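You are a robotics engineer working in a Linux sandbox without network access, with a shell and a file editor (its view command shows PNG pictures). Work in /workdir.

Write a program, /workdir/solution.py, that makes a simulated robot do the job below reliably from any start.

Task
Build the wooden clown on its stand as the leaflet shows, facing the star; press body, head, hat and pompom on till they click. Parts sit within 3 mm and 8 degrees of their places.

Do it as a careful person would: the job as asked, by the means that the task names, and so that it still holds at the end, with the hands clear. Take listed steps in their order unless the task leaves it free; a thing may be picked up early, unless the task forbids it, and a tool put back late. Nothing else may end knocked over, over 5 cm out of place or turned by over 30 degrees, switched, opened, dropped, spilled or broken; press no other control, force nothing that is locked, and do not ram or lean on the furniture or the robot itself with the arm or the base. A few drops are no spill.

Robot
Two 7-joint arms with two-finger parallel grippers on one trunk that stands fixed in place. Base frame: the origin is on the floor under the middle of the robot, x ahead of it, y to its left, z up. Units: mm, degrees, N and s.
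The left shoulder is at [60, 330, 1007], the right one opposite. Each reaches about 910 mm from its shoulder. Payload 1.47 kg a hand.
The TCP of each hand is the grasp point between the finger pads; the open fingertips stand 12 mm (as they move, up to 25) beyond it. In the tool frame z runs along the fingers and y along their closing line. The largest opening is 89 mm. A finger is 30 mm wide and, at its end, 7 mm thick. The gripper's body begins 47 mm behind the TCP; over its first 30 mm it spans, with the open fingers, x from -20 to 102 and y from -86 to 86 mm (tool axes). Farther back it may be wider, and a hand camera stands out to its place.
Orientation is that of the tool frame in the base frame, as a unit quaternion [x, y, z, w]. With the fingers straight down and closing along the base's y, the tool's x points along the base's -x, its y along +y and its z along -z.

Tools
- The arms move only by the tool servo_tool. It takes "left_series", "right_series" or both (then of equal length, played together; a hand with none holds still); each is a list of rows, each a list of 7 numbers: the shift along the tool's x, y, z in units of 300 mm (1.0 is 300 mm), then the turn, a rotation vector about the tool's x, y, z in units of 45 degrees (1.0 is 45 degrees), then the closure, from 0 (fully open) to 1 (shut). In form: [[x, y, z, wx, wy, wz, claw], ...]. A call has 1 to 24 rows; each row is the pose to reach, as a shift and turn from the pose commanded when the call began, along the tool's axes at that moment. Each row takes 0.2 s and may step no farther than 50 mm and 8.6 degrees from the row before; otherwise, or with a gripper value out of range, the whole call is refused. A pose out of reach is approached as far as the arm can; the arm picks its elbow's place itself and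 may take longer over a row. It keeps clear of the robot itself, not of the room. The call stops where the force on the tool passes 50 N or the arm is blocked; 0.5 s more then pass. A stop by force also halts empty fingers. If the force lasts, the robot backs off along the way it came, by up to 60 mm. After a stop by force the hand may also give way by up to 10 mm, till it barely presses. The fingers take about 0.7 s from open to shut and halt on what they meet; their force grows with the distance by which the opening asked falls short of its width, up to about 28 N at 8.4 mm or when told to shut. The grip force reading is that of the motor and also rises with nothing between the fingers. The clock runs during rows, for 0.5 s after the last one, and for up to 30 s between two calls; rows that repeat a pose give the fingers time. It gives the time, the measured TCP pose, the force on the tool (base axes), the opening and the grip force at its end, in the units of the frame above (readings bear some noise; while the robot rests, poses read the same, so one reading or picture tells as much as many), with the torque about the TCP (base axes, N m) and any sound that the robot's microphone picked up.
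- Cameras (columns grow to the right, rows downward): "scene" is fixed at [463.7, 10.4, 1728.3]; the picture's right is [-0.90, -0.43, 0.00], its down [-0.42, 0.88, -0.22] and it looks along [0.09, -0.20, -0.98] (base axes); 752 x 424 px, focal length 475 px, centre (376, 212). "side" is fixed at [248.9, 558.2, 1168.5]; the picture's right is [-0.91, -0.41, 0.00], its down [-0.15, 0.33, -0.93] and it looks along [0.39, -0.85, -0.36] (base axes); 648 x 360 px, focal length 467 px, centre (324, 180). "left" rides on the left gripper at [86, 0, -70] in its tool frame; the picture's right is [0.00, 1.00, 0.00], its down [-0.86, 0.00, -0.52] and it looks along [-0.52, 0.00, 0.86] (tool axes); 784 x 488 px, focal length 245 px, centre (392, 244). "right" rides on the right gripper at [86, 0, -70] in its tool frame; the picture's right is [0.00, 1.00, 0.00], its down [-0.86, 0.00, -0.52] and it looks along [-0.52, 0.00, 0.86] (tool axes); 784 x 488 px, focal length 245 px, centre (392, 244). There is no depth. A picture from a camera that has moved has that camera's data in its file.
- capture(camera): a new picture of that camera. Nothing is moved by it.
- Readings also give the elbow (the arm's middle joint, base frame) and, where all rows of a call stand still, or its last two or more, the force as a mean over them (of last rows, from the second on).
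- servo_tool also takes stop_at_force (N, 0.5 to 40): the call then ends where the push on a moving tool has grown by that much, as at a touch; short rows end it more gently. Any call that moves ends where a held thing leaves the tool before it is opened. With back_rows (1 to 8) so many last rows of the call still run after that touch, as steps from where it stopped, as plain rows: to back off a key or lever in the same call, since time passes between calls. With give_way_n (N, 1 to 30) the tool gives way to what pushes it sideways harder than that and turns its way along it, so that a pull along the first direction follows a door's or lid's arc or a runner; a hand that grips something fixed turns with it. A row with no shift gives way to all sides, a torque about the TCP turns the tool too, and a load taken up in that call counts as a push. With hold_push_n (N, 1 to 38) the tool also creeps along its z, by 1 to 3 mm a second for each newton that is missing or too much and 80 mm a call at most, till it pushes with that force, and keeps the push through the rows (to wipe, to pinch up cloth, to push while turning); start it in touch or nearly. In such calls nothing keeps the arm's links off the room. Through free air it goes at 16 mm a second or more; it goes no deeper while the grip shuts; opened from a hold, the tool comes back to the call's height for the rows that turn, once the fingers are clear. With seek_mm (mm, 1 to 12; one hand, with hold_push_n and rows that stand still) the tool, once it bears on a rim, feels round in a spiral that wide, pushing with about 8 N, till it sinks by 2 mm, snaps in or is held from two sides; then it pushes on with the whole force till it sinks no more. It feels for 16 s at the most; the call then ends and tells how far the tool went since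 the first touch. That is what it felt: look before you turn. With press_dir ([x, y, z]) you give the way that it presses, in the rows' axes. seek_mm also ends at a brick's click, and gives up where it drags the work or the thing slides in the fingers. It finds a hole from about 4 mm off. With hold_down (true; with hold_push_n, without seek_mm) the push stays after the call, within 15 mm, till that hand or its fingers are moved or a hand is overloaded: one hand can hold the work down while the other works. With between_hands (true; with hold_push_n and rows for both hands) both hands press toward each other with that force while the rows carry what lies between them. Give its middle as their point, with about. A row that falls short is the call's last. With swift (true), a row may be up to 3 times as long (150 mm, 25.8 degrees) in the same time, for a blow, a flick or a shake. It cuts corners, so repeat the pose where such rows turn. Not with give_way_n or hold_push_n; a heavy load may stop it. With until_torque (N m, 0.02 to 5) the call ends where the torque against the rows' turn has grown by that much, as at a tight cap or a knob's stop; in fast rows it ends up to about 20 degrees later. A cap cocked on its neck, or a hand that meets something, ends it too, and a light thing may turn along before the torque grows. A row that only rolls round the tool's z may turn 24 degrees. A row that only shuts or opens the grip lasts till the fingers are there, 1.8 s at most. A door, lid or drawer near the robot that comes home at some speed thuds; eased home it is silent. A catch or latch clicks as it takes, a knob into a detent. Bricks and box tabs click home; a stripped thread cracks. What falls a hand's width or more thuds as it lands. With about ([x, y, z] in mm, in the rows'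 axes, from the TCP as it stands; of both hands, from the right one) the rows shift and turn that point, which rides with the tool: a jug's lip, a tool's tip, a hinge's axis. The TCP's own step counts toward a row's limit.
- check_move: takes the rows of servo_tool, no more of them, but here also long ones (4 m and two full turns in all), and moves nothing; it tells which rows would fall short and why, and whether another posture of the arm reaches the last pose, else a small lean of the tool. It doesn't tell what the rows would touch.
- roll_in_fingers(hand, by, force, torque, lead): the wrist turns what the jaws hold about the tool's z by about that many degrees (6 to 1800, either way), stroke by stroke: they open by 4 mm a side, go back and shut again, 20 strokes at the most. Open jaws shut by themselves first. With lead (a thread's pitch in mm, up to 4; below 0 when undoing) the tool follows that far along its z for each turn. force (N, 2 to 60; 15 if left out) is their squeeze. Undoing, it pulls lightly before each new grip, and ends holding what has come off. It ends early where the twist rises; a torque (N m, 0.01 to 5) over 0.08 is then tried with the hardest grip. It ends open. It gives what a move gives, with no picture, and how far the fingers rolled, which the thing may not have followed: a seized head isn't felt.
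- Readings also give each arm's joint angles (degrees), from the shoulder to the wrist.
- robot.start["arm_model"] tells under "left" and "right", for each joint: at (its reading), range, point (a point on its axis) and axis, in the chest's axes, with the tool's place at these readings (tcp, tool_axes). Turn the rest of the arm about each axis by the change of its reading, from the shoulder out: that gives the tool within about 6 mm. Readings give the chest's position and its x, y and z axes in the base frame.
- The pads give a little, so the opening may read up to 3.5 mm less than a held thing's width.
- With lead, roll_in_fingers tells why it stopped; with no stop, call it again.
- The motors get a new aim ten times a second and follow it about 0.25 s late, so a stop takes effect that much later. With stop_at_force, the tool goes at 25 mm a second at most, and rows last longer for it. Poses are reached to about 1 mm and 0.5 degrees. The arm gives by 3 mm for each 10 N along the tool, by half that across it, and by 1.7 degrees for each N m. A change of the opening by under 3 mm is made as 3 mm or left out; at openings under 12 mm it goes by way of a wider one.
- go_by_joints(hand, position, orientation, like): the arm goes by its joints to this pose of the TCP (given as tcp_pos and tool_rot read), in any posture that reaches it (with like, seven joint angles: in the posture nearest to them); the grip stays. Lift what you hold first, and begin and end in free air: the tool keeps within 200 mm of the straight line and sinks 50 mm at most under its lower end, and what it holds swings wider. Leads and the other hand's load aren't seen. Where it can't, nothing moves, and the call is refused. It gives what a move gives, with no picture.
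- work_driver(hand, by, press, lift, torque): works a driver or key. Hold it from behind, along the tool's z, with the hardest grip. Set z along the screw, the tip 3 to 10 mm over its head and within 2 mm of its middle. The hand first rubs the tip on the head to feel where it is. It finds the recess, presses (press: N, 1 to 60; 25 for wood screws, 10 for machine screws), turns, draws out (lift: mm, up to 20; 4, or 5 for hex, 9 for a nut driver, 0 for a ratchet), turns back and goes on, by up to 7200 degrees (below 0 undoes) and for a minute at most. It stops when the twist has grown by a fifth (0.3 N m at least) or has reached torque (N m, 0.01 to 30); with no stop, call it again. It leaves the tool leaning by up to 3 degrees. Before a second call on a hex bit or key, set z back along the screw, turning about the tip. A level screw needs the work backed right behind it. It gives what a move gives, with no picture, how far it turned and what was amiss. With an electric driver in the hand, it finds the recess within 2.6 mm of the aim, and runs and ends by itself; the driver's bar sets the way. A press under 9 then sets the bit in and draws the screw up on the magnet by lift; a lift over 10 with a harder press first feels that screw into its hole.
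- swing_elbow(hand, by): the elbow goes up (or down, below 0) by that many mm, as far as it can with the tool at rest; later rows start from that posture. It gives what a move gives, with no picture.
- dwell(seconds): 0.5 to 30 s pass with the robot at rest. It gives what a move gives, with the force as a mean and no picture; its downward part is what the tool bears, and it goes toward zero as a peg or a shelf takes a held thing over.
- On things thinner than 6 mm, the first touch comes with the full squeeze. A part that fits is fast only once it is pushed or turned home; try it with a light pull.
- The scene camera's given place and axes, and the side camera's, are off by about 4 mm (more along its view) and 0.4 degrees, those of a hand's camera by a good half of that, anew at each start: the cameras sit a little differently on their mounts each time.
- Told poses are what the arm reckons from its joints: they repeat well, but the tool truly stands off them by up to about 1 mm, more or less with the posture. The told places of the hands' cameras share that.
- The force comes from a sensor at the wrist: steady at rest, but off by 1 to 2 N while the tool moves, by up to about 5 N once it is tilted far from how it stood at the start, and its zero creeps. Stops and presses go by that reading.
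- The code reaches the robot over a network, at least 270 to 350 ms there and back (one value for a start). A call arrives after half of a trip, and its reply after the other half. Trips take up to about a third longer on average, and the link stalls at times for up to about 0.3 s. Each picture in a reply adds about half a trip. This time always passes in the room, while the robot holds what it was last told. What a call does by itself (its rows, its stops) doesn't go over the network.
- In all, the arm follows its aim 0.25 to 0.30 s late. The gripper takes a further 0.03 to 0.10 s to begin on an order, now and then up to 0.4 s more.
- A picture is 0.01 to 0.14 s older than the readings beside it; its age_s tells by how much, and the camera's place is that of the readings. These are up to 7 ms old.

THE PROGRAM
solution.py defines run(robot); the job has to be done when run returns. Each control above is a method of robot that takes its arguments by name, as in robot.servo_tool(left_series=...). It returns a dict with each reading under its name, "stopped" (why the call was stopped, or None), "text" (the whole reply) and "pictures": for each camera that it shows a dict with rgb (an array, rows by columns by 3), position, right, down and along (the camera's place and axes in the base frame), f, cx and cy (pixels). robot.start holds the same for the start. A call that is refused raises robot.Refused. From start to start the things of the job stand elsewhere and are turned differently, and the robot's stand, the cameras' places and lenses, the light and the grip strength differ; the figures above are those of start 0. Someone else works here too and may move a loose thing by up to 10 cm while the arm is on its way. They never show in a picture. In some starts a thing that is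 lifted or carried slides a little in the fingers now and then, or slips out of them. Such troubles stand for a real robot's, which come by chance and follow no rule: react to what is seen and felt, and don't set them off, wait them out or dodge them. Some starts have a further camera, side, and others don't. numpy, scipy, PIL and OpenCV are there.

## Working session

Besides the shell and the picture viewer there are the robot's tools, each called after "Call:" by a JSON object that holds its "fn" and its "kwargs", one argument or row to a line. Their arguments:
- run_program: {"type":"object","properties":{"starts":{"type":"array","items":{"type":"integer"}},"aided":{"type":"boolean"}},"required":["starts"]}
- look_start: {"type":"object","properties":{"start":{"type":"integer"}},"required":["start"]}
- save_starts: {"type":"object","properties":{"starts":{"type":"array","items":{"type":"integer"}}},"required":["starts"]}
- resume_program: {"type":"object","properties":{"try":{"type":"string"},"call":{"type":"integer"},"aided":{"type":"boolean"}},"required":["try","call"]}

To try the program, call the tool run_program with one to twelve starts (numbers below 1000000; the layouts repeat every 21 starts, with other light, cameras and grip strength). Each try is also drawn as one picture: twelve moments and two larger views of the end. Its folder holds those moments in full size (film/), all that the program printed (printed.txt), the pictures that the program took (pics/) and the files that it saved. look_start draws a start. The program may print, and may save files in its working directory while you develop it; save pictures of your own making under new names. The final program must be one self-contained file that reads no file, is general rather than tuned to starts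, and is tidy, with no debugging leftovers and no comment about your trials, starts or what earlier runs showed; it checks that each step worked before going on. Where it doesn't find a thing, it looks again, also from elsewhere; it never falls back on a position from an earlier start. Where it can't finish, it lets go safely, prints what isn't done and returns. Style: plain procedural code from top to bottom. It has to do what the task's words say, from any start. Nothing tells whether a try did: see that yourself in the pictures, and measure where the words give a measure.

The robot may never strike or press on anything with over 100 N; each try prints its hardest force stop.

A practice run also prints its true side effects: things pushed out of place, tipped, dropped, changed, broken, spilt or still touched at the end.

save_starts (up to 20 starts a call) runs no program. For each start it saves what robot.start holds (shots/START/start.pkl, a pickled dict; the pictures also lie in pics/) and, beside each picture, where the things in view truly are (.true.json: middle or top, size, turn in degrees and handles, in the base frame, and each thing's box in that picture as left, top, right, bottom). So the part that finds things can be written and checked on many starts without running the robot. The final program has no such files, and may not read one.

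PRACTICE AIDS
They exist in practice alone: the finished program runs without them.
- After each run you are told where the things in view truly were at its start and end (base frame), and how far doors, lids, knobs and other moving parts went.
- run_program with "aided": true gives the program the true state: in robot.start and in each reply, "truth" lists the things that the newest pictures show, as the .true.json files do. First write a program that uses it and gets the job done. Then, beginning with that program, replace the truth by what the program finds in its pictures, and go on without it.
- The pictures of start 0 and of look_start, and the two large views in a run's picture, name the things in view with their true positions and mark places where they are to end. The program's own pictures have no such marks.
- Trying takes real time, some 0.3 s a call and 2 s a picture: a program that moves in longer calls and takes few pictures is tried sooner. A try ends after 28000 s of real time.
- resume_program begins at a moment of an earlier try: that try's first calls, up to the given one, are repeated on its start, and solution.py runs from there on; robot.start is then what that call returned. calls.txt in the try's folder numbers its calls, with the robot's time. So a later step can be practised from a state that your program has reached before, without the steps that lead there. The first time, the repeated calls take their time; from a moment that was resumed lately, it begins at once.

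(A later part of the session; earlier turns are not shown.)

Call:
{"fn": "run_program", "kwargs": {
  "starts": [2,5,9,13,16,20],
  "aided": true
}}

```text
start 2: the program ran to its end; ended at 3300 s after 1802 calls; force stops 1, the hardest at 64 N; side effects: clown pompom on the floor; picture: runs/034_start2/film.png
truly, at the start (base frame, mm): doll stand middle [680.0, -122.0, 777.0], turned -96.0 degrees; clown shoe middle [568.0, 151.0, 747.0], turned 13.0 degrees; ankle frill middle [528.0, -79.0, 744.0], turned 133.0 degrees; striped leg bead middle [815.0, 58.0, 752.0], turned -47.0 degrees; clown arm middle [615.0, -28.0, 750.0], turned 7.0 degrees; clown shoe middle [545.0, -156.0, 747.0], turned -36.0 degrees; ankle frill middle [582.0, -44.0, 744.0], turned 42.0 degrees; striped leg bead middle [682.0, -5.0, 752.0], turned -60.0 degrees; clown arm middle [726.0, -37.0, 750.0], turned -46.0 degrees; neck ruff middle [578.0, -306.0, 744.0], turned -85.0 degrees; yarn hair ring middle [585.0, -232.0, 744.0], turned -106.0 degrees; wooden balloon middle [725.0, 67.0, 801.0], turned -90.0 degrees; clown body middle [758.0, -255.0, 759.0], turned 90.0 degrees; clown head middle [713.0, -326.0, 756.0], turned 66.0 degrees; clown hat middle [548.0, -388.0, 756.0], turned 32.0 degrees; pompom middle [648.0, 124.0, 748.0], turned 103.0 degrees
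truly, at the end (base frame, mm): doll stand middle [680.0, -124.0, 777.0], turned -96.0 degrees; clown shoe middle [672.0, -108.0, 760.0], turned -97.0 degrees; ankle frill middle [682.0, -109.0, 771.0], turned -95.0 degrees; striped leg bead middle [679.0, -138.0, 787.0], turned -9.0 degrees; clown arm middle [684.0, -86.0, 840.0], turned 83.0 degrees; clown shoe middle [669.0, -137.0, 760.0], turned -96.0 degrees; ankle frill middle [679.0, -139.0, 771.0], turned 134.0 degrees; striped leg bead middle [682.0, -109.0, 787.0], turned -109.0 degrees; clown arm middle [676.0, -161.0, 840.0], turned -94.0 degrees; neck ruff middle [680.0, -124.0, 857.0], turned 54.0 degrees; yarn hair ring middle [680.0, -124.0, 905.0], turned 76.0 degrees; wooden balloon middle [726.0, 67.0, 801.0], turned -75.0 degrees; clown body middle [680.0, -124.0, 837.0], turned -97.0 degrees; clown head middle [678.0, -123.0, 891.0], turned -96.0 degrees; clown hat middle [681.0, -123.0, 926.0], turned -104.0 degrees; pompom middle [134.0, -537.0, 8.0], turned -41.0 degrees
the frill slipped out of the left hand
the body slipped out of the right hand
the body has slid in the fingers
the left hand got no hold of the body
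the body has slid in the fingers
the arm has slid in the fingers
the head slipped out of the right hand
the hair slipped out of the right hand
the hat slipped out of the right hand
the hat is not where it was
the right hand got no hold of the pompom
the pompom slipped out of the right hand
not done: the balloon is not mounted
not done: the pompom is not mounted
the clown is not finished

start 5: the program ran to its end; ended at 2900 s after 1594 calls; force stops 0; side effects: none; picture: runs/034_start5/film.png
truly, at the start (base frame, mm): doll stand middle [669.0, -18.0, 777.0], turned -80.0 degrees; clown shoe middle [545.0, -324.0, 747.0], turned 89.0 degrees; ankle frill middle [781.0, -59.0, 744.0], turned -60.0 degrees; striped leg bead middle [673.0, 180.0, 752.0], turned -120.0 degrees; clown arm middle [569.0, 57.0, 750.0], turned 125.0 degrees; clown shoe middle [797.0, -199.0, 747.0], turned 175.0 degrees; ankle frill middle [743.0, -185.0, 744.0], turned 81.0 degrees; striped leg bead middle [576.0, 176.0, 752.0], turned 77.0 degrees; clown arm middle [774.0, 105.0, 745.0], turned 171.0 degrees; neck ruff middle [613.0, -143.0, 744.0], turned 21.0 degrees; yarn hair ring middle [566.0, -216.0, 744.0], turned -176.0 degrees; wooden balloon middle [725.0, 117.0, 801.0], turned -90.0 degrees; clown body middle [643.0, -296.0, 759.0], turned -94.0 degrees; clown head middle [750.0, -292.0, 756.0], turned -152.0 degrees; clown hat middle [765.0, -110.0, 756.0], turned -74.0 degrees; pompom middle [588.0, 53.0, 748.0], turned 108.0 degrees
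truly, at the end (base frame, mm): doll stand middle [669.0, -21.0, 777.0], turned -80.0 degrees; clown shoe middle [656.0, -7.0, 760.0], turned -81.0 degrees; ankle frill middle [671.0, -35.0, 771.0], turned -131.0 degrees; striped leg bead middle [666.0, -6.0, 787.0], turned -76.0 degrees; clown arm middle [662.0, 16.0, 840.0], turned 100.0 degrees; clown shoe middle [661.0, -38.0, 760.0], turned -80.0 degrees; ankle frill middle [666.0, -7.0, 771.0], turned 105.0 degrees; striped leg bead middle [671.0, -36.0, 787.0], turned 103.0 degrees; clown arm middle [676.0, -58.0, 840.0], turned -77.0 degrees; neck ruff middle [668.0, -20.0, 857.0], turned -46.0 degrees; yarn hair ring middle [669.0, -21.0, 905.0], turned -180.0 degrees; wooden balloon middle [703.0, -62.0, 800.0], turned -11.0 degrees; clown body middle [669.0, -21.0, 837.0], turned -80.0 degrees; clown head middle [666.0, -21.0, 891.0], turned -80.0 degrees; clown hat middle [669.0, -21.0, 926.0], turned -178.0 degrees; pompom middle [669.0, -21.0, 943.0], turned -48.0 degrees
the right hand got no hold of the shoe
the head slipped out of the right hand
the hair slipped out of the right hand
the hat slipped out of the right hand
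the hat is not where it was
the pompom slipped out of the left hand
the pompom has slid in the fingers
the balloon slipped out of the right hand
the stand is not where it was
the stand is not where it was
the stand is not where it was
the clown is built

start 9: the program ran to its end; ended at 2508 s after 1331 calls; force stops 0; side effects: none; picture: runs/034_start9/film.png
truly, at the start (base frame, mm): doll stand middle [706.0, -52.0, 777.0], turned -92.0 degrees; clown shoe middle [568.0, -361.0, 747.0], turned 70.0 degrees; ankle frill middle [596.0, -208.0, 744.0], turned 27.0 degrees; striped leg bead middle [629.0, -121.0, 752.0], turned 100.0 degrees; clown arm middle [756.0, 69.0, 745.0], turned -135.0 degrees; clown shoe middle [705.0, -143.0, 747.0], turned 89.0 degrees; ankle frill middle [527.0, -141.0, 744.0], turned -56.0 degrees; striped leg bead middle [567.0, -58.0, 752.0], turned -111.0 degrees; clown arm middle [586.0, 179.0, 750.0], turned 4.0 degrees; neck ruff middle [681.0, -313.0, 744.0], turned 120.0 degrees; yarn hair ring middle [785.0, -309.0, 744.0], turned 75.0 degrees; wooden balloon middle [725.0, 117.0, 801.0], turned -90.0 degrees; clown body middle [815.0, -104.0, 759.0], turned 149.0 degrees; clown head middle [702.0, -185.0, 756.0], turned 73.0 degrees; clown hat middle [774.0, -240.0, 756.0], turned 171.0 degrees; pompom middle [628.0, 41.0, 748.0], turned -1.0 degrees
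truly, at the end (base frame, mm): doll stand middle [707.0, -55.0, 777.0], turned -92.0 degrees; clown shoe middle [697.0, -69.0, 760.0], turned -92.0 degrees; ankle frill middle [707.0, -70.0, 771.0], turned 23.0 degrees; striped leg bead middle [708.0, -40.0, 787.0], turned 151.0 degrees; clown arm middle [709.0, -17.0, 840.0], turned 89.0 degrees; clown shoe middle [698.0, -40.0, 760.0], turned -93.0 degrees; ankle frill middle [709.0, -40.0, 771.0], turned -19.0 degrees; striped leg bead middle [707.0, -70.0, 787.0], turned -151.0 degrees; clown arm middle [706.0, -93.0, 840.0], turned -92.0 degrees; neck ruff middle [707.0, -55.0, 857.0], turned -104.0 degrees; yarn hair ring middle [708.0, -56.0, 905.0], turned -89.0 degrees; wooden balloon middle [731.0, -102.0, 800.0], turned -43.0 degrees; clown body middle [707.0, -55.0, 837.0], turned -93.0 degrees; clown head middle [705.0, -55.0, 891.0], turned -93.0 degrees; clown hat middle [708.0, -56.0, 926.0], turned 70.0 degrees; pompom middle [708.0, -56.0, 943.0], turned 69.0 degrees
the frill slipped out of the right hand
the right arm was stopped on its way
the right arm was stopped on its way
the head slipped out of the left hand
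the hair slipped out of the right hand
the hat slipped out of the right hand
the hat is not where it was
the pompom slipped out of the right hand
the balloon slipped out of the right hand
the clown is built

start 13: the program ran to its end; ended at 2946 s after 1564 calls; force stops 0; side effects: none; picture: runs/034_start13/film.png
truly, at the start (base frame, mm): doll stand middle [678.0, 11.0, 777.0], turned 176.0 degrees; clown shoe middle [796.0, 135.0, 747.0], turned -128.0 degrees; ankle frill middle [796.0, -9.0, 744.0], turned 1.0 degrees; striped leg bead middle [755.0, -221.0, 752.0], turned 61.0 degrees; clown arm middle [613.0, 35.0, 747.0], turned 71.0 degrees; clown shoe middle [629.0, -106.0, 747.0], turned -19.0 degrees; ankle frill middle [664.0, -184.0, 744.0], turned 58.0 degrees; striped leg bead middle [568.0, -147.0, 752.0], turned -83.0 degrees; clown arm middle [628.0, 109.0, 758.0], turned 97.0 degrees; neck ruff middle [677.0, -353.0, 744.0], turned -8.0 degrees; yarn hair ring middle [749.0, -138.0, 744.0], turned 62.0 degrees; wooden balloon middle [725.0, 117.0, 801.0], turned -90.0 degrees; clown body middle [582.0, -223.0, 759.0], turned -172.0 degrees; clown head middle [754.0, -329.0, 756.0], turned -135.0 degrees; clown hat middle [608.0, -364.0, 756.0], turned 15.0 degrees; pompom middle [559.0, -42.0, 748.0], turned -47.0 degrees
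truly, at the end (base frame, mm): doll stand middle [676.0, 11.0, 777.0], turned 177.0 degrees; clown shoe middle [662.0, 21.0, 760.0], turned 177.0 degrees; ankle frill middle [662.0, 11.0, 771.0], turned -94.0 degrees; striped leg bead middle [691.0, 10.0, 787.0], turned -52.0 degrees; clown arm middle [714.0, 9.0, 840.0], turned -2.0 degrees; clown shoe middle [692.0, 19.0, 760.0], turned 176.0 degrees; ankle frill middle [692.0, 9.0, 771.0], turned -35.0 degrees; striped leg bead middle [662.0, 11.0, 787.0], turned -160.0 degrees; clown arm middle [639.0, 12.0, 840.0], turned 177.0 degrees; neck ruff middle [677.0, 11.0, 857.0], turned 21.0 degrees; yarn hair ring middle [677.0, 11.0, 905.0], turned -159.0 degrees; wooden balloon middle [629.0, -19.0, 800.0], turned 8.0 degrees; clown body middle [676.0, 11.0, 837.0], turned 177.0 degrees; clown head middle [677.0, 13.0, 891.0], turned 177.0 degrees; clown hat middle [677.0, 10.0, 926.0], turned 26.0 degrees; pompom middle [677.0, 10.0, 943.0], turned 14.0 degrees
the left hand got no hold of the shoe
the body slipped out of the right hand
the body has slid in the fingers
the arm has slid in the fingers
the arm missed its peg
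the arm is not where it was
the head slipped out of the right hand
the head has slid in the fingers
the hair slipped out of the right hand
the hat slipped out of the right hand
the hat is not where it was
the pompom slipped out of the right hand
the balloon slipped out of the left hand
the clown is built

start 16: the program ran to its end; ended at 722 s after 404 calls; force stops 0; side effects: clown frill on the floor; picture: runs/034_start16/film.png
truly, at the start (base frame, mm): doll stand middle [697.0, -9.0, 777.0], turned -94.0 degrees; clown shoe middle [540.0, 28.0, 747.0], turned -29.0 degrees; ankle frill middle [810.0, 207.0, 744.0], turned -77.0 degrees; striped leg bead middle [551.0, -54.0, 752.0], turned -32.0 degrees; clown arm middle [746.0, -33.0, 751.0], turned -92.0 degrees; clown shoe middle [734.0, -120.0, 747.0], turned -157.0 degrees; ankle frill middle [645.0, -347.0, 744.0], turned 74.0 degrees; striped leg bead middle [563.0, 206.0, 752.0], turned -29.0 degrees; clown arm middle [800.0, -183.0, 748.0], turned -21.0 degrees; neck ruff middle [767.0, -210.0, 744.0], turned 103.0 degrees; yarn hair ring middle [644.0, -246.0, 744.0], turned -81.0 degrees; wooden balloon middle [725.0, 117.0, 801.0], turned -90.0 degrees; clown body middle [758.0, -343.0, 759.0], turned -49.0 degrees; clown head middle [639.0, -107.0, 756.0], turned 50.0 degrees; clown hat middle [540.0, -123.0, 756.0], turned 13.0 degrees; pompom middle [574.0, -305.0, 748.0], turned 149.0 degrees
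truly, at the end (base frame, mm): doll stand middle [696.0, -9.0, 777.0], turned -94.0 degrees; clown shoe middle [688.0, 7.0, 761.0], turned -93.0 degrees; ankle frill middle [112.0, -196.0, 13.0], turned 6.0 degrees; striped leg bead middle [551.0, -54.0, 752.0], turned -32.0 degrees; clown arm middle [553.0, -213.0, 751.0], turned -73.0 degrees; clown shoe middle [685.0, -23.0, 761.0], turned -94.0 degrees; ankle frill middle [645.0, -347.0, 744.0], turned 74.0 degrees; striped leg bead middle [563.0, 206.0, 752.0], turned -29.0 degrees; clown arm middle [800.0, -183.0, 748.0], turned -21.0 degrees; neck ruff middle [767.0, -210.0, 744.0], turned 103.0 degrees; yarn hair ring middle [644.0, -246.0, 744.0], turned -81.0 degrees; wooden balloon middle [725.0, 117.0, 801.0], turned -90.0 degrees; clown body middle [758.0, -343.0, 759.0], turned -49.0 degrees; clown head middle [639.0, -107.0, 756.0], turned 50.0 degrees; clown hat middle [540.0, -123.0, 756.0], turned 13.0 degrees; pompom middle [574.0, -305.0, 748.0], turned 149.0 degrees
the frill slipped out of the left hand
the frill is nowhere to be seen
the frill is nowhere to be seen
the frill is nowhere to be seen
not done: the balloon is not mounted
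not done: the body is not mounted
not done: the head is not mounted
not done: the ruff is not mounted
not done: the hair is not mounted
not done: the hat is not mounted
not done: the arm is not mounted
not done: the arm is not mounted
not done: the bead is not mounted
not done: the bead is not mounted
not done: the frill is not mounted
not done: the frill is not mounted
not done: the pompom is not mounted
the clown is not finished

start 20: the program ran to its end; ended at 1380 s after 708 calls; force stops 0; side effects: none; picture: runs/034_start20/film.png
truly, at the start (base frame, mm): doll stand middle [703.0, -6.0, 777.0], turned -180.0 degrees; clown shoe middle [692.0, -290.0, 747.0], turned 58.0 degrees; ankle frill middle [613.0, -188.0, 744.0], turned 169.0 degrees; striped leg bead middle [682.0, 182.0, 752.0], turned 55.0 degrees; clown arm middle [605.0, 187.0, 745.0], turned 75.0 degrees; clown shoe middle [646.0, -366.0, 747.0], turned -6.0 degrees; ankle frill middle [678.0, -100.0, 744.0], turned 98.0 degrees; striped leg bead middle [804.0, 134.0, 752.0], turned -25.0 degrees; clown arm middle [790.0, 33.0, 750.0], turned -28.0 degrees; neck ruff middle [558.0, 28.0, 744.0], turned 19.0 degrees; yarn hair ring middle [740.0, -118.0, 744.0], turned -171.0 degrees; wooden balloon middle [725.0, 117.0, 801.0], turned -90.0 degrees; clown body middle [580.0, -67.0, 759.0], turned -147.0 degrees; clown head middle [762.0, -182.0, 756.0], turned 32.0 degrees; clown hat middle [583.0, -279.0, 756.0], turned 169.0 degrees; pompom middle [663.0, -164.0, 748.0], turned 103.0 degrees
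truly, at the end (base frame, mm): doll stand middle [708.0, 9.0, 777.0], turned 178.0 degrees; clown shoe middle [694.0, 19.0, 760.0], turned 178.0 degrees; ankle frill middle [723.0, 8.0, 771.0], turned 134.0 degrees; striped leg bead middle [693.0, 10.0, 787.0], turned 21.0 degrees; clown arm middle [605.0, 187.0, 745.0], turned 75.0 degrees; clown shoe middle [723.0, 18.0, 760.0], turned 179.0 degrees; ankle frill middle [693.0, 10.0, 771.0], turned 2.0 degrees; striped leg bead middle [724.0, 9.0, 787.0], turned 25.0 degrees; clown arm middle [554.0, -164.0, 751.0], turned -30.0 degrees; neck ruff middle [558.0, 28.0, 744.0], turned 19.0 degrees; yarn hair ring middle [740.0, -118.0, 744.0], turned -171.0 degrees; wooden balloon middle [719.0, 117.0, 801.0], turned -92.0 degrees; clown body middle [713.0, -33.0, 771.0], turned 23.0 degrees; clown head middle [762.0, -182.0, 756.0], turned 32.0 degrees; clown hat middle [583.0, -279.0, 756.0], turned 169.0 degrees; pompom middle [663.0, -164.0, 748.0], turned 103.0 degrees
the body slipped out of the right hand
the body is nowhere to be seen
the body is nowhere to be seen
the body is nowhere to be seen
not done: the balloon is not mounted
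not done: the body is not mounted
not done: the head is not mounted
not done: the ruff is not mounted
not done: the hair is not mounted
not done: the hat is not mounted
not done: the arm is not mounted
not done: the arm is not mounted
not done: the pompom is not mounted
the clown is not finished
```

```bash
cd /workdir && for s in 2 5 9 13 16 20; do echo "--- $s"; grep -c EXCEPTION runs/034_start$s/log.txt; grep -E "STRESS|SETBACK|STOPPED|found again" runs/034_start$s/log.txt | cut -c1-200; done
```

```text
--- 2
0
[378|64] STRESS drop frill [626.   36.2 817.2] tilt 97
[381|64] SETBACK the frill slipped out of the left hand
[398|67] found again frill [653.8  26.8 744. ] score 1.51 <err [-0.3 -0.2 -0. ] tilt 0/0 yaw 0>
[712|112] STRESS drop body [612.2  32.4 809. ] tilt 102
[716|112] SETBACK the body slipped out of the right hand
[739|119] found again body [638.1 -38.9 762. ] score 1.54 <err [-0.1 -1.1 -0. ] tilt 86/85 yaw 179>
[835|147] SETBACK the body has slid in the fingers
[948|170] SETBACK the left hand got no hold of the body
[983|180] SETBACK the body has slid in the fingers
[1324|233] SETBACK the arm has slid in the fingers
[1593|276] STRESS drop head [ 686.2 -328.2  827.5] tilt 129
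[1596|276] SETBACK the head slipped out of the right hand
[1613|281] found again head [ 716.5 -346.9  762.2] score 1.70 <err [-0.1  0.1  0.8] tilt 116/116 yaw -0>
[1803|315] STRESS drop hair [610.2 -33.5 799.1] tilt 93
[1806|315] SETBACK the hair slipped out of the right hand
[1827|319] found again hair [628.4 -50.5 751. ] score 1.89 <err [0.4 0.5 0. ] tilt 19/19 yaw 0>
[1970|335] STRESS drop hat [ 599.7 -314.2  819.6] tilt 79
[1973|335] SETBACK the hat slipped out of the right hand
[1989|341] found again hat [ 599.8 -282.6  752.6] score 1.68 <err [0.6 0.3 0.7] tilt 117/116 yaw 0>
[2161|535] SETBACK the hat is not where it was
[2182|541] found again hat [566.  -98.8 749.8] score 1.45 <err [0.  0.2 0.2] tilt 0/0 yaw 0>
[2322|557] SETBACK the right hand got no hold of the pompom
[2395|570] STRESS drop pompom [ 609.  -130.   805.3] tilt 87
[2398|570] SETBACK the pompom slipped out of the right hand
[2497|579] found again pompom [650.7 277.8 771.5] score 1.38 <err [515.9 814.  763.3] tilt 101/108 yaw 0>
[2542|586] found again pompom [649.  277.3 770.3] score 1.47 <err [515.6 813.5 763. ] tilt 50/108 yaw 0>
[2581|592] found again pompom [649.5 275.5 769.4] score 1.50 <err [515.7 813.3 762.3] tilt 42/108 yaw 0>
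[2622|598] found again pompom [648.5 277.1 771.3] score 1.46 <err [515.5 813.5 763.1] tilt 97/108 yaw 0>
[2666|604] found again pompom [650.7 275.8 770.4] score 1.49 <err [515.8 813.6 762.2] tilt 103/108 yaw 0>
[2717|612] found again pompom [649.1 277.5 770.3] score 1.53 <err [515.7 813.8 763.1] tilt 50/108 yaw 0>
[2761|618] found again pompom [650.5 277.3 770. ] score 1.48 <err [515.9 813.7 762.9] tilt 42/108 yaw 0>
[2808|624] found again pompom [650.5 277.7 771.2] score 1.48 <err [515.8 813.8 763. ] tilt 102/108 yaw 0>
[2854|631] found again pompom [650.5 277.3 769.9] score 1.50 <err [515.7 813.7 762.7] tilt 48/108 yaw 0>
[2906|640] found again pompom [649.6 275.2 770.3] score 1.48 <err [515.8 813.4 762.4] tilt 83/108 yaw 0>
[2950|646] found again pompom [650.3 277.3 770. ] score 1.46 <err [515.7 813.6 762.8] tilt 47/108 yaw 0>
[2998|653] found again pompom [650.2 275.8 769.7] score 1.48 <err [515.8 813.4 762.7] tilt 39/108 yaw 0>
[3046|659] found again pompom [650.6 277.4 769.9] score 1.51 <err [515.6 813.7 762. ] tilt 84/108 yaw 0>
[3088|665] found again pompom [650.1 275.3 769.6] score 1.48 <err [515.8 813.5 761.6] tilt 91/108 yaw 0>
[3131|672] found again pompom [648.6 277.2 771.4] score 1.52 <err [515.7 813.6 763.3] tilt 96/108 yaw 0>
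[3176|678] found again pompom [649.8 275.3 770.8] score 1.55 <err [515.7 813.5 762.6] tilt 100/108 yaw 0>
[3220|685] found again pompom [650.8 275.6 770.5] score 1.54 <err [515.9 813.5 762.5] tilt 91/108 yaw 0>
[3267|692] found again pompom [650.1 277.7 770.2] score 1.54 <err [515.8 813.8 762.9] tilt 53/108 yaw 0>
--- 5
0
[220|44] SETBACK the right hand got no hold of the shoe
[852|141] found again arm [774.7  92.8 747.4] score 1.65 <err [-0.6 -1.4 -1.1] tilt 137/136 yaw 0>
[958|165] found again arm [774.9  87.2 747.5] score 1.57 <err [-1.1 -0.5 -1.2] tilt 162/162 yaw 0>
[1372|228] STRESS drop head [ 722.7 -136.7  827.5] tilt 94
[1376|228] SETBACK the head slipped out of the right hand
[1395|234] found again head [ 731.4 -124.5  762. ] score 1.60 <err [-0.8 -0.8  0.3] tilt 116/116 yaw 10>
[1602|265] STRESS drop hair [ 625.1 -298.4  804.3] tilt 89
[1606|265] SETBACK the hair slipped out of the right hand
[1622|268] found again hair [ 597.8 -278.4  744. ] score 1.92 <err [-0.2  0.6 -0. ] tilt 0/180 yaw 0>
[1741|284] STRESS drop hat [ 692.  -220.7  798.8] tilt 100
[1744|284] SETBACK the hat slipped out of the right hand
[1761|289] found again hat [ 668.5 -329.8  751.7] score 1.77 <err [-1.3  0.7 -0.5] tilt 120/116 yaw 0>
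[1909|469] SETBACK the hat is not where it was
[1924|474] found again hat [ 625.5 -162.6  749.8] score 1.41 <err [-0.5  0.4  0.1] tilt 0/0 yaw 0>
[2073|490] STRESS drop pompom [708.2 -92.2 802.5] tilt 86
[2077|490] SETBACK the pompom slipped out of the left hand
[2104|496] found again pompom [ 712.8 -136.   746.7] score 1.75 <err [-0.1  0.1 -0.1] tilt 0/147 yaw 0>
[2260|529] SETBACK the pompom has slid in the fingers
[2454|582] STRESS drop balloon [ 730.5 -143.   814.8] tilt 97
[2457|582] SETBACK the balloon slipped out of the right hand
[2474|585] found again balloon [ 779.1 -152.4  752.1] score 1.99 <err [ 0.1 -0.3 -0.5] tilt 86/87 yaw 0>
[2527|591] SETBACK the stand is not where it was
[2542|599] found again stand as clown [669.9 -21.  750. ] score 1.04 <err [-0.  -0.9 -0.5] tilt 0/0 yaw 0>
[2557|599] SETBACK the stand is not where it was
[2576|609] found again stand as clown [669.9 -20.9 750. ] score 1.00 <err [ 0.1 -0.8 -0.5] tilt 0/0 yaw -0>
[2590|609] SETBACK the stand is not where it was
[2609|615] found again stand as clown [669.9 -20.5 750.1] score 1.01 <err [-0.  -0.3 -0.5] tilt 0/0 yaw 0>
--- 9
0
[378|68] STRESS drop frill [613.3 -72.7 819.8] tilt 91
[382|68] SETBACK the frill slipped out of the right hand
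[400|71] found again frill [602.1 -93.1 744. ] score 1.55 <err [ 0.1 -0.   0. ] tilt 0/0 yaw 0>
[964|156] STOPPED the right forearm leant on something, up to 37 N | stops so far: 1 | stopped (right hand): the arm was blocked; the commanded pose is now the measured one [ 612.7 -128.   880.6] [ 45
[964|156] SETBACK the right arm was stopped on its way
[967|156] STOPPED the right forearm leant on something, up to 39 N | hardest press of base, trunk or arm so far: 38 N | stops so far: 2 | stopped (right hand): the arm was blocked; the commanded pose 
[967|156] SETBACK the right arm was stopped on its way
[1315|208] STRESS drop head [648.5  30.5 833.4] tilt 174
[1319|208] SETBACK the head slipped out of the left hand
[1361|218] found again head [836.7 124.5 762.4] score 1.50 <err [-0.7 -1.   0.6] tilt 122/122 yaw -2>
[1559|253] STRESS drop hair [ 595.9 -213.2  812.9] tilt 96
[1562|253] SETBACK the hair slipped out of the right hand
[1578|256] found again hair [ 596.7 -258.5  744. ] score 1.92 <err [ 0.7 -0.5 -0. ] tilt 0/0 yaw 0>
[1700|270] STRESS drop hat [ 675.7 -128.9  821. ] tilt 79
[1704|270] SETBACK the hat slipped out of the right hand
[1726|276] found again hat [ 626.4 -154.7  753.1] score 1.70 <err [ 0.7 -0.1  1.2] tilt 117/116 yaw 0>
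[1899|473] SETBACK the hat is not where it was
[1918|477] found again hat [590.5 -98.3 749.8] score 1.33 <err [ 0.5 -0.3  0.2] tilt 0/0 yaw 0>
[2071|494] STRESS drop pompom [ 699.2 -326.2  806.6] tilt 92
[2074|494] SETBACK the pompom slipped out of the right hand
[2095|498] found again pompom [ 703.6 -365.9  746.7] score 1.52 <err [ 0.6  0.1 -0.1] tilt 0/147 yaw 0>
[2343|554] STRESS drop balloon [ 591.1 -159.3  803. ] tilt 93
[2346|554] SETBACK the balloon slipped out of the right hand
[2365|558] found again balloon [ 610.1 -193.3  751.9] score 1.99 <err [ 1.  -0.1  0.1] tilt 83/83 yaw 0>
--- 13
0
[190|56] SETBACK the left hand got no hold of the shoe
[275|73] found again shoe [860.9 198.5 745.8] score 1.73 <err [ 0.3 -0.6 -0.5] tilt 0/0 yaw 0>
[896|159] STRESS drop body [618.3  24.1 799. ] tilt 93
[908|159] STRESS drop body [ 601.2 -139.8  831.9] tilt 57
[912|159] SETBACK the body slipped out of the right hand
[928|167] found again body [ 537.1 -112.6  758.3] score 1.66 <err [-0.9 -0.2 -0.6] tilt 89/90 yaw 180>
[1003|175] SETBACK the body has slid in the fingers
[1185|200] SETBACK the arm has slid in the fingers
[1230|205] SETBACK the arm missed its peg
[1295|212] SETBACK the arm is not where it was
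[1322|217] found again arm [561.7  47.7 748. ] score 1.64 <err [ 0.5 -1.6 -0.7] tilt 161/162 yaw -0>
[1596|253] STRESS drop head [ 696.4 -256.5  807.2] tilt 89
[1599|253] SETBACK the head slipped out of the right hand
[1719|273] found again head [ 774.4 -477.2  761.6] score 1.18 <err [-0.5 -0.9  1. ] tilt 116/116 yaw 22>
[1774|288] SETBACK the head has slid in the fingers
[1918|309] STRESS drop hair [ 660.8 -214.7  802.8] tilt 90
[1921|309] SETBACK the hair slipped out of the right hand
[1937|312] found again hair [ 664.  -177.3  743.9] score 1.93 <err [-1.  -0.3 -0.1] tilt 0/180 yaw 0>
[2054|325] STRESS drop hat [ 621.  -185.5  817.8] tilt 80
[2058|325] SETBACK the hat slipped out of the right hand
[2076|330] found again hat [ 618.  -164.9  752.2] score 1.74 <err [-0.6 -0.3  0.4] tilt 117/116 yaw 0>
[2160|388] SETBACK the hat is not where it was
[2177|392] found again hat [ 609.7 -113.5  749.8] score 1.38 <err [-1.3 -0.5  0.1] tilt 0/0 yaw 0>
[2315|408] STRESS drop pompom [675.3 -82.5 810.8] tilt 91
[2319|408] SETBACK the pompom slipped out of the right hand
[2337|411] found again pompom [747.7  -9.9 746.7] score 1.57 <err [-1.3 -0.8 -1.1] tilt 0/83 yaw 0>
[2433|457] found again pompom [755.6 -23.3 746.7] score 1.70 <err [-1.4 -0.3 -0.1] tilt 0/107 yaw 0>
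[2653|521] STRESS drop balloon [ 730.  -151.   800.5] tilt 104
[2657|521] SETBACK the balloon slipped out of the left hand
[2683|525] found again balloon [ 765.7 -145.8  750.6] score 1.96 <err [-0.3 -0.2 -1. ] tilt 83/83 yaw 0>
--- 16
0
[362|76] STRESS drop frill [613.2 -25.9 805.2] tilt 78
[366|76] SETBACK the frill slipped out of the left hand
[458|82] SETBACK the frill is nowhere to be seen
[568|94] SETBACK the frill is nowhere to be seen
[722|106] SETBACK the frill is nowhere to be seen
--- 20
0
[820|120] STRESS drop body [696.7 -23.6 828.8] tilt 95
[824|120] SETBACK the body slipped out of the right hand
[987|193] SETBACK the body is nowhere to be seen
[1176|263] SETBACK the body is nowhere to be seen
[1355|324] SETBACK the body is nowhere to be seen
```

```bash
cd /workdir && ./lg 034_start9 2 880 1000 | cut -c1-330; grep STOPPED runs/034_start9/log.txt
```

```text
[880|143] glide left [754.8 59.8 770.4] err [ 0.3 -0.6 -0.2] F [ 0. -0.1 0.3] w 35.8 
[881|143] glide left [754.7 59.6 770.5] err [-0.1 -0.2 0.1] F [ 0.2 -0.1 0.2] w 13.4 
[881|143] gripped arm opening 13.4 of 13.6
[884|143] glide left [754.7 59.7 806.2] err [0. 0.1 0.7] F [-0.1 0.1 -0.1] w 13.4 
[884|143] picture p118 left arm pick
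[884|144] rival score 1.19 support 0.70 against 1.23 0.74 <err [-0.2 -1.5 -1.2] tilt 65/67 yaw 2>
[884|144] rival score 1.27 support 0.73 against 1.23 0.74 <err [ 0.1 -1.4 0. ] tilt 62/67 yaw 3>
[884|144] hold arm 1 support 0.74 of 118 score 1.23 shift [ 1. -0.3 0.7] turn [-0.5 -0.7 -0.9] <err [-0.1 -1.4 -0.1] tilt 65/67 yaw 2> marked 0.47
[884|146] plan arm left total 20.5 first 0.0 grips 4447 124
[884|146] == arm pass right tilt 117 width 15.0
[884|147] meeting [ 642.7 -136.2 854.1] cost 8.7 49
[884|148] meeting [609.3 -7.1 789.3] cost 4.7 248
[884|149] meeting [609.3 -7.1 789.3] cost 4.7 201
[892|149] glide left [745.7 50.3 843.6] err [-0. 0. -0.5] F [ 0.1 0. -0.4] w 13.4 
[892|150] route left by [0, np.int32(20), np.int32(88), np.int32(1)] of 150 tries 42 room 20
[895|150] hop left [688. 40.6 855.3] q [21. 42. 2. 79. 7. 48. 33.] dq [-0. -0. 0. 0. -0. -0. -0.] None
[898|150] hop left [600.2 -29.7 838.4] q [ -8. 38. 40. 114. -19. 4. -51.] dq [-0. 0. 0. -0. -1. 0. 1.] None
[900|150] hop left [598.1 10.7 802.3] q [ -26. 58. 49. 123. -28. -22. -107.] dq [ 1. -1. -2. -1. -4. -0. 4.] None
[904|150] glide right [ 400.1 -329.8 1090.5] err [0. 0. 0.] F [ 0.4 -0.7 -1. ] w 37.1 
[906|150] hop right [575.8 -74.7 817.7] q [ 9. 28. 4. 120. 95. 48. 82.] dq [-1. 0. 2. -0. -0. -0. -0.] None
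[908|150] picture p119 right arm pass
[908|150] picture p120 left arm pass
[908|150] rival score 1.15 support 0.81 against 1.14 0.82 <err [0.6 1. 0.6] tilt 118/120 yaw 2>
[908|150] rival score 1.21 support 0.84 against 1.14 0.82 <err [0.4 1. 0.6] tilt 117/120 yaw 3>
[908|150] hold arm 2 support 0.82 of 176 score 1.14 shift [ 0.9 -0.3 0.7] turn [-0.3 -0.9 -1.1] <err [0.5 1.1 0.7] tilt 118/120 yaw 2> marked 1.10
[910|150] glide right [579.9 -65.8 810.2] err [-0.3 1. -0.2] F [ 0.3 -0.6 -1.4] w 37.1 
[913|150] glide right [586.5 -39.5 793.7] err [-0.5 -0.6 -0.2] F [ 0.2 -0.6 -1.4] w 37.1 
[915|150] glide right [586.6 -39.5 793.8] err [0.1 0. 0.1] F [ 0. -0.4 -1. ] w 16.6 
[915|150] gripped arm opening 16.6 of 15.0
[917|150] glide left [598. 10.8 802.7] err [0. 0. 0.1] F [-0.3 -0.1 0.5] w 21.1 
[919|150] glide left [578.9 42.8 827.2] err [ 0. -0.5 -0.1] F [-0.2 -0.2 0.7] w 21.1 
[919|150] picture p121 right arm pass
[919|151] picture p122 left arm pass
[919|151] rival score 1.31 support 0.83 against 1.31 0.84 <err [ 0.6 1.3 -0. ] tilt 119/120 yaw 1>
[919|151] rival score 1.30 support 0.83 against 1.31 0.84 <err [0.6 1.3 0.1] tilt 121/120 yaw 1>
[919|151] hold arm 2 support 0.84 of 181 score 1.31 shift [ 0.1 0. -0. ] turn [ 0.9 -1.5 -1. ] <err [0.7 1.3 0. ] tilt 119/120 yaw 1> marked 0.89
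[919|151] == arm pass left tilt 45 width 13.6
[919|152] meeting [622.4 -42.3 912.2] cost 7.9 34
[919|153] meeting [581.3 -3.6 864.4] cost 7.7 239
[919|154] meeting [610.4 -45.2 879.6] cost 6.7 221
[919|154] route left by [0, np.int32(102), np.int32(1)] of 190 tries 9 room 20
[927|154] hop left [680.1 234.5 955.3] q [-24. 15. 28. 124. -39. -3. -72.] dq [ 1. 0. -1. -0. 1. 0. -1.] None
[929|154] hop left [ 420. 380. 1080.] q [ -9. -39. -1. 138. 3. 61. -11.] dq [ 0. -0. -0. 0. -0. -0. 0.] None
[932|154] glide right [586.7 -39.5 809.8] err [0.1 0.2 0.1] F [ 0. -0.6 -1.3] w 16.6 
[932|155] route right by [0, np.int32(106), np.int32(1)] of 163 tries 17 room 20
[936|155] hop right [587.9 -47.5 870.4] q [ 11. 32. -3. 113. 95. 70. 6.] dq [-1. -0. 1. 0. -0. -1. 0.] None
[938|155] hop right [608. -53.8 882. ] q [ 6. 44. -3. 101. 94. 88. -73.] dq [-1. 0. 2. -0. -1. -1. 0.] None
[941|155] hop right [611.4 -82.5 890.9] q [ 2. 56. -4. 89. 94. 107. -153.] dq [-2. 0. 2. -0. -2. -1. 0.] None
[946|155] hop left [621. 29.4 894.5] q [ 1. 43. 11. 86. 62. 74. -105.] dq [-0. 0. 0. 0. -0. -0. 0.] None
[950|155] glide left [620.8 30.3 894.9] err [-0.1 0.2 0.9] F [-0.1 -0.7 0.6] w 35.2 
[950|155] picture p123 right arm pass
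[950|155] picture p124 left arm pass
[950|155] rival score 1.36 support 0.86 against 1.34 0.85 <err [0. 0.5 1.3] tilt 22/23 yaw -1>
[950|155] rival score 1.38 support 0.87 against 1.34 0.85 <err [0.1 0.3 1.5] tilt 22/23 yaw -1>
[950|155] hold arm 2 support 0.85 of 172 score 1.34 shift [ 0.8 -0.2 0.1] turn [-0.4 1. 0.2] <err [0. 0.6 1.2] tilt 22/23 yaw -1> marked 0.12
[952|155] glide left [618.2 18.3 890.6] err [ 0.4 -0.4 -0.3] F [ 0. -0.3 0.7] w 35.2 
[954|155] glide left [610.9 -10.1 876.5] err [ 0.1 0.4 -0.6] F [ 0. -0.5 1. ] w 35.2 
[956|155] glide left [610.9 -10.1 876.6] err [0. 0. 0.1] F [ 0.2 -0.3 1. ] w 13.4 
[956|155] gripped arm opening 13.4 of 13.6
[958|155] glide right [611. -82.4 890.8] err [0. 0. 0.] F [-0.4 -2.4 0.7] w 25.3 
[960|155] glide right [ 616.5 -125.7 881.7] err [0.5 0.3 0.7] F [-0.7 -2.1 0.8] w 25.3 
[960|156] picture p125 right arm pass
[960|156] picture p126 left arm pass
[960|156] rival score 1.32 support 0.81 against 1.33 0.82 <err [-0.7 0.6 1.2] tilt 22/23 yaw 0>
[960|156] rival score 1.33 support 0.83 against 1.33 0.82 <err [-0.9 0.1 0.6] tilt 23/23 yaw 1>
[960|156] hold arm 2 support 0.82 of 199 score 1.33 shift [ 0. -0.1 -0.3] turn [1.1 0.4 0.2] <err [-0.6 0.7 1.4] tilt 22/23 yaw 0> marked 0.40
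[960|156] == arm mount left tilt 45 width 13.6
[962|156] glide right [ 615.9 -128.7 881. ] err [-1.4 5.3 1.5] F [-0.6 -2.7 0.7] w 25.3 
[962|156] route right by [0, np.int32(71), np.int32(1)] of 89 tries 0 room 20
[964|156] hop right [ 455.3 -135.1 1068.5] q [ -4. 2. 11. 103. 36. 94. -81.] dq [ -0. 56. -13. -18. 53. 15. -70.] stopped (right hand): the arm was blocked; the commanded pose is now the measured one
[964|156] STOPPED the right forearm leant on something, up to 37 N | stops so far: 1 | stopped (right hand): the arm was blocked; the commanded pose is now the measured one [ 612.7 -128. 880.6] [ 455.3 -135.1 1068.5]
[964|156] SETBACK the right arm was stopped on its way
[964|156] plan arm left total 0.0 first 0.0 grips 4435 1
[964|156] == arm mount left tilt 45 width 13.6
[965|156] glide right [ 612.2 -129.7 880.8] err [-1.8 6.7 2.6] F [-0.9 -2.1 0.8] w 25.3 
[965|156] route right by [0, np.int32(89), np.int32(1)] of 93 tries 56 room 20
[967|156] hop right [ 558.2 -40.3 1049.5] q [ -4. -1. 21. 131. 115. 52. -152.] dq [ -0. 59. -23. -45. -25. 56. 1.] stopped (right hand): the arm was blocked; the commanded pose is now the measured one
[967|156] STOPPED the right forearm leant on something, up to 39 N | hardest press of base, trunk or arm so far: 38 N | stops so far: 2 | stopped (right hand): the arm was blocked; the commanded pose is now the measured one [ 615.5 -126.9 884.4] [ 558.2 -40.3 
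[967|156] SETBACK the right arm was stopped on its way
[967|157] plan arm left total 0.0 first 0.0 grips 4435 1
[967|157] == arm mount left tilt 45 width 13.6
[968|157] glide right [ 616.3 -129.1 885.7] err [-0.4 5.8 3.2] F [-0.6 -2.4 0.9] w 25.3 
[968|157] route right by [0, np.int32(8), np.int32(52), np.int32(1)] of 85 tries 57 room 20
[970|157] hop right [ 616.6 -130.4 980.3] q [ 13. 48. -26. 92. 104. 121. -143.] dq [-0. -0. 0. 0. -0. -0. 0.] None
[972|157] hop right [ 393.2 -45.4 1127.7] q [ 11. 8. -4. 109. 69. 113. -128.] dq [-0. -0. 0. 0. 0. -0. -0.] None
[974|157] hop right [ 389.2 -167.7 1070.7] q [ -0. -18. 2. 125. 39. 89. -70.] dq [ 0. -0. -0. 0. 0. -0. -0.] None
[976|157] hop right [ 400. -330. 1090.] q [-11. -44. 6. 140. 9. 65. -13.] dq [ 1. 0. -0. -0. -0. 0. 0.] None
[978|157] route left by [0, np.int32(167), np.int32(1)] of 198 tries 3 room 20
[980|157] hop left [654.2 24.1 876.3] q [ 6. 45. 12. 78. 45. 64. -99.] dq [ 0. 0. -1. -0. 0. 0. -0.] None
[981|157] hop left [714.7 33.2 895.1] q [ 7. 57. 10. 53. 38. 73. -91.] dq [ 0. 0. -1. -0. 1. 0. 0.] None
[983|157] glide left [711.5 16.3 877.6] err [-0.2 -0.2 -0.6] F [-0.1 -0.2 0.5] w 13.4 
[983|157] picture p127 left arm mount
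[983|157] still there? stand support 0.88 of 76 moved [ 0.1 -0.8 0. ] [-0. 0. 0.] <err [-0.4 -1.4 0.4] tilt 0/0 yaw -1>
[983|158] route right by [0, np.int32(31), np.int32(41), np.int32(1)] of 44 tries 3 room 20
[987|158] hop right [ 381.3 -184.3 939.6] q [ 4. -19. 12. 141. 20. 63. -32.] dq [ 1. -0. -1. 0. -0. -0. 0.] None
[989|158] hop right [ 673.3 -196.2 911.5] q [ 45. 21. -29. 123. 30. -1. -81.] dq [-0. -0. 0. -0. 1. 0. -2.] None
[991|158] hop right [ 677.9 -107.3 877.9] q [ 75. 47. -52. 121. 22. -17. -75.] dq [-1. -1. 2. -1. 6. -0. -6.] None
[992|158] watch right no. 0 cost 3.6 range 105 slope 65 azimuth -10
[992|158] picture p128 right arm mount
[992|159] route right by [0, np.int32(25), np.int32(1)] of 47 tries 0 room 20
[995|159] hop right [ 673.3 -196.2 911.5] q [ 45. 21. -29. 123. 30. -1. -81.] dq [-0. -0. 0. -0. 1. -0. -1.] None
[997|159] hop right [ 622. -141.5 822.1] q [ 26. 24. -9. 118. 71. 21. -64.] dq [ 1. 0. -2. -0. 1. 0. -1.] None
[999|159] hop right [630.5 -28.3 874.1] q [ 8. 28. 11. 113. 111. 42. -46.] dq [-0. -0. 0. 0. -0. 0. 0.] None
[1000|159] watch right no. 0 cost 3.7 range 105 slope 70 azimuth 70
[1000|159] picture p129 right arm mount
[1000|159] picture p130 left arm mount
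[1000|159] rival score 1.34 support 0.75 against 1.34 0.75 <err [-0.4 0.8 2.1] tilt 1/1 yaw 0>
[1000|159] rival score 1.37 support 0.78 against 1.34 0.75 <err [-0.3 0.9 2.3] tilt 2/1 yaw 0>
[1000|159] hold arm 3 support 0.75 of 401 score 1.34 shift [ 0.2 0. -0.3] turn [-0.2 -0.6 -0.2] <err [-0.5 0.8 2. ] tilt 0/1 yaw 0> marked 0.46
[1000|159] fitted arm 0.78/389 <err [-0.4 0.7 2.1] tilt 0/1 yaw 0> stand 0.86/222 <err [-0.4 -0.7 0.5] tilt 0/0 yaw -1> body 0.83/614 <err [-0.4 -0.4 1.2] tilt 0/0 yaw 1> spread [0.2 0.3 0.3 0.3 0.6 0.3]
[1000|159] line up: shift [ 0.6 -0. -9.8] swing 0.5
[964|156] STOPPED the right forearm leant on something, up to 37 N | stops so far: 1 | stopped (right hand): the arm was blocked; the commanded pose is now the measured one [ 612.7 -128.   880.6] [ 455.3 -135.1 1068.5]
[967|156] STOPPED the right forearm leant on something, up to 39 N | hardest press of base, trunk or arm so far: 38 N | stops so far: 2 | stopped (right hand): the arm was blocked; the commanded pose is now the measured one [ 615.5 -126.9  884.4] [ 558.2  -40.3 1049.5]
```

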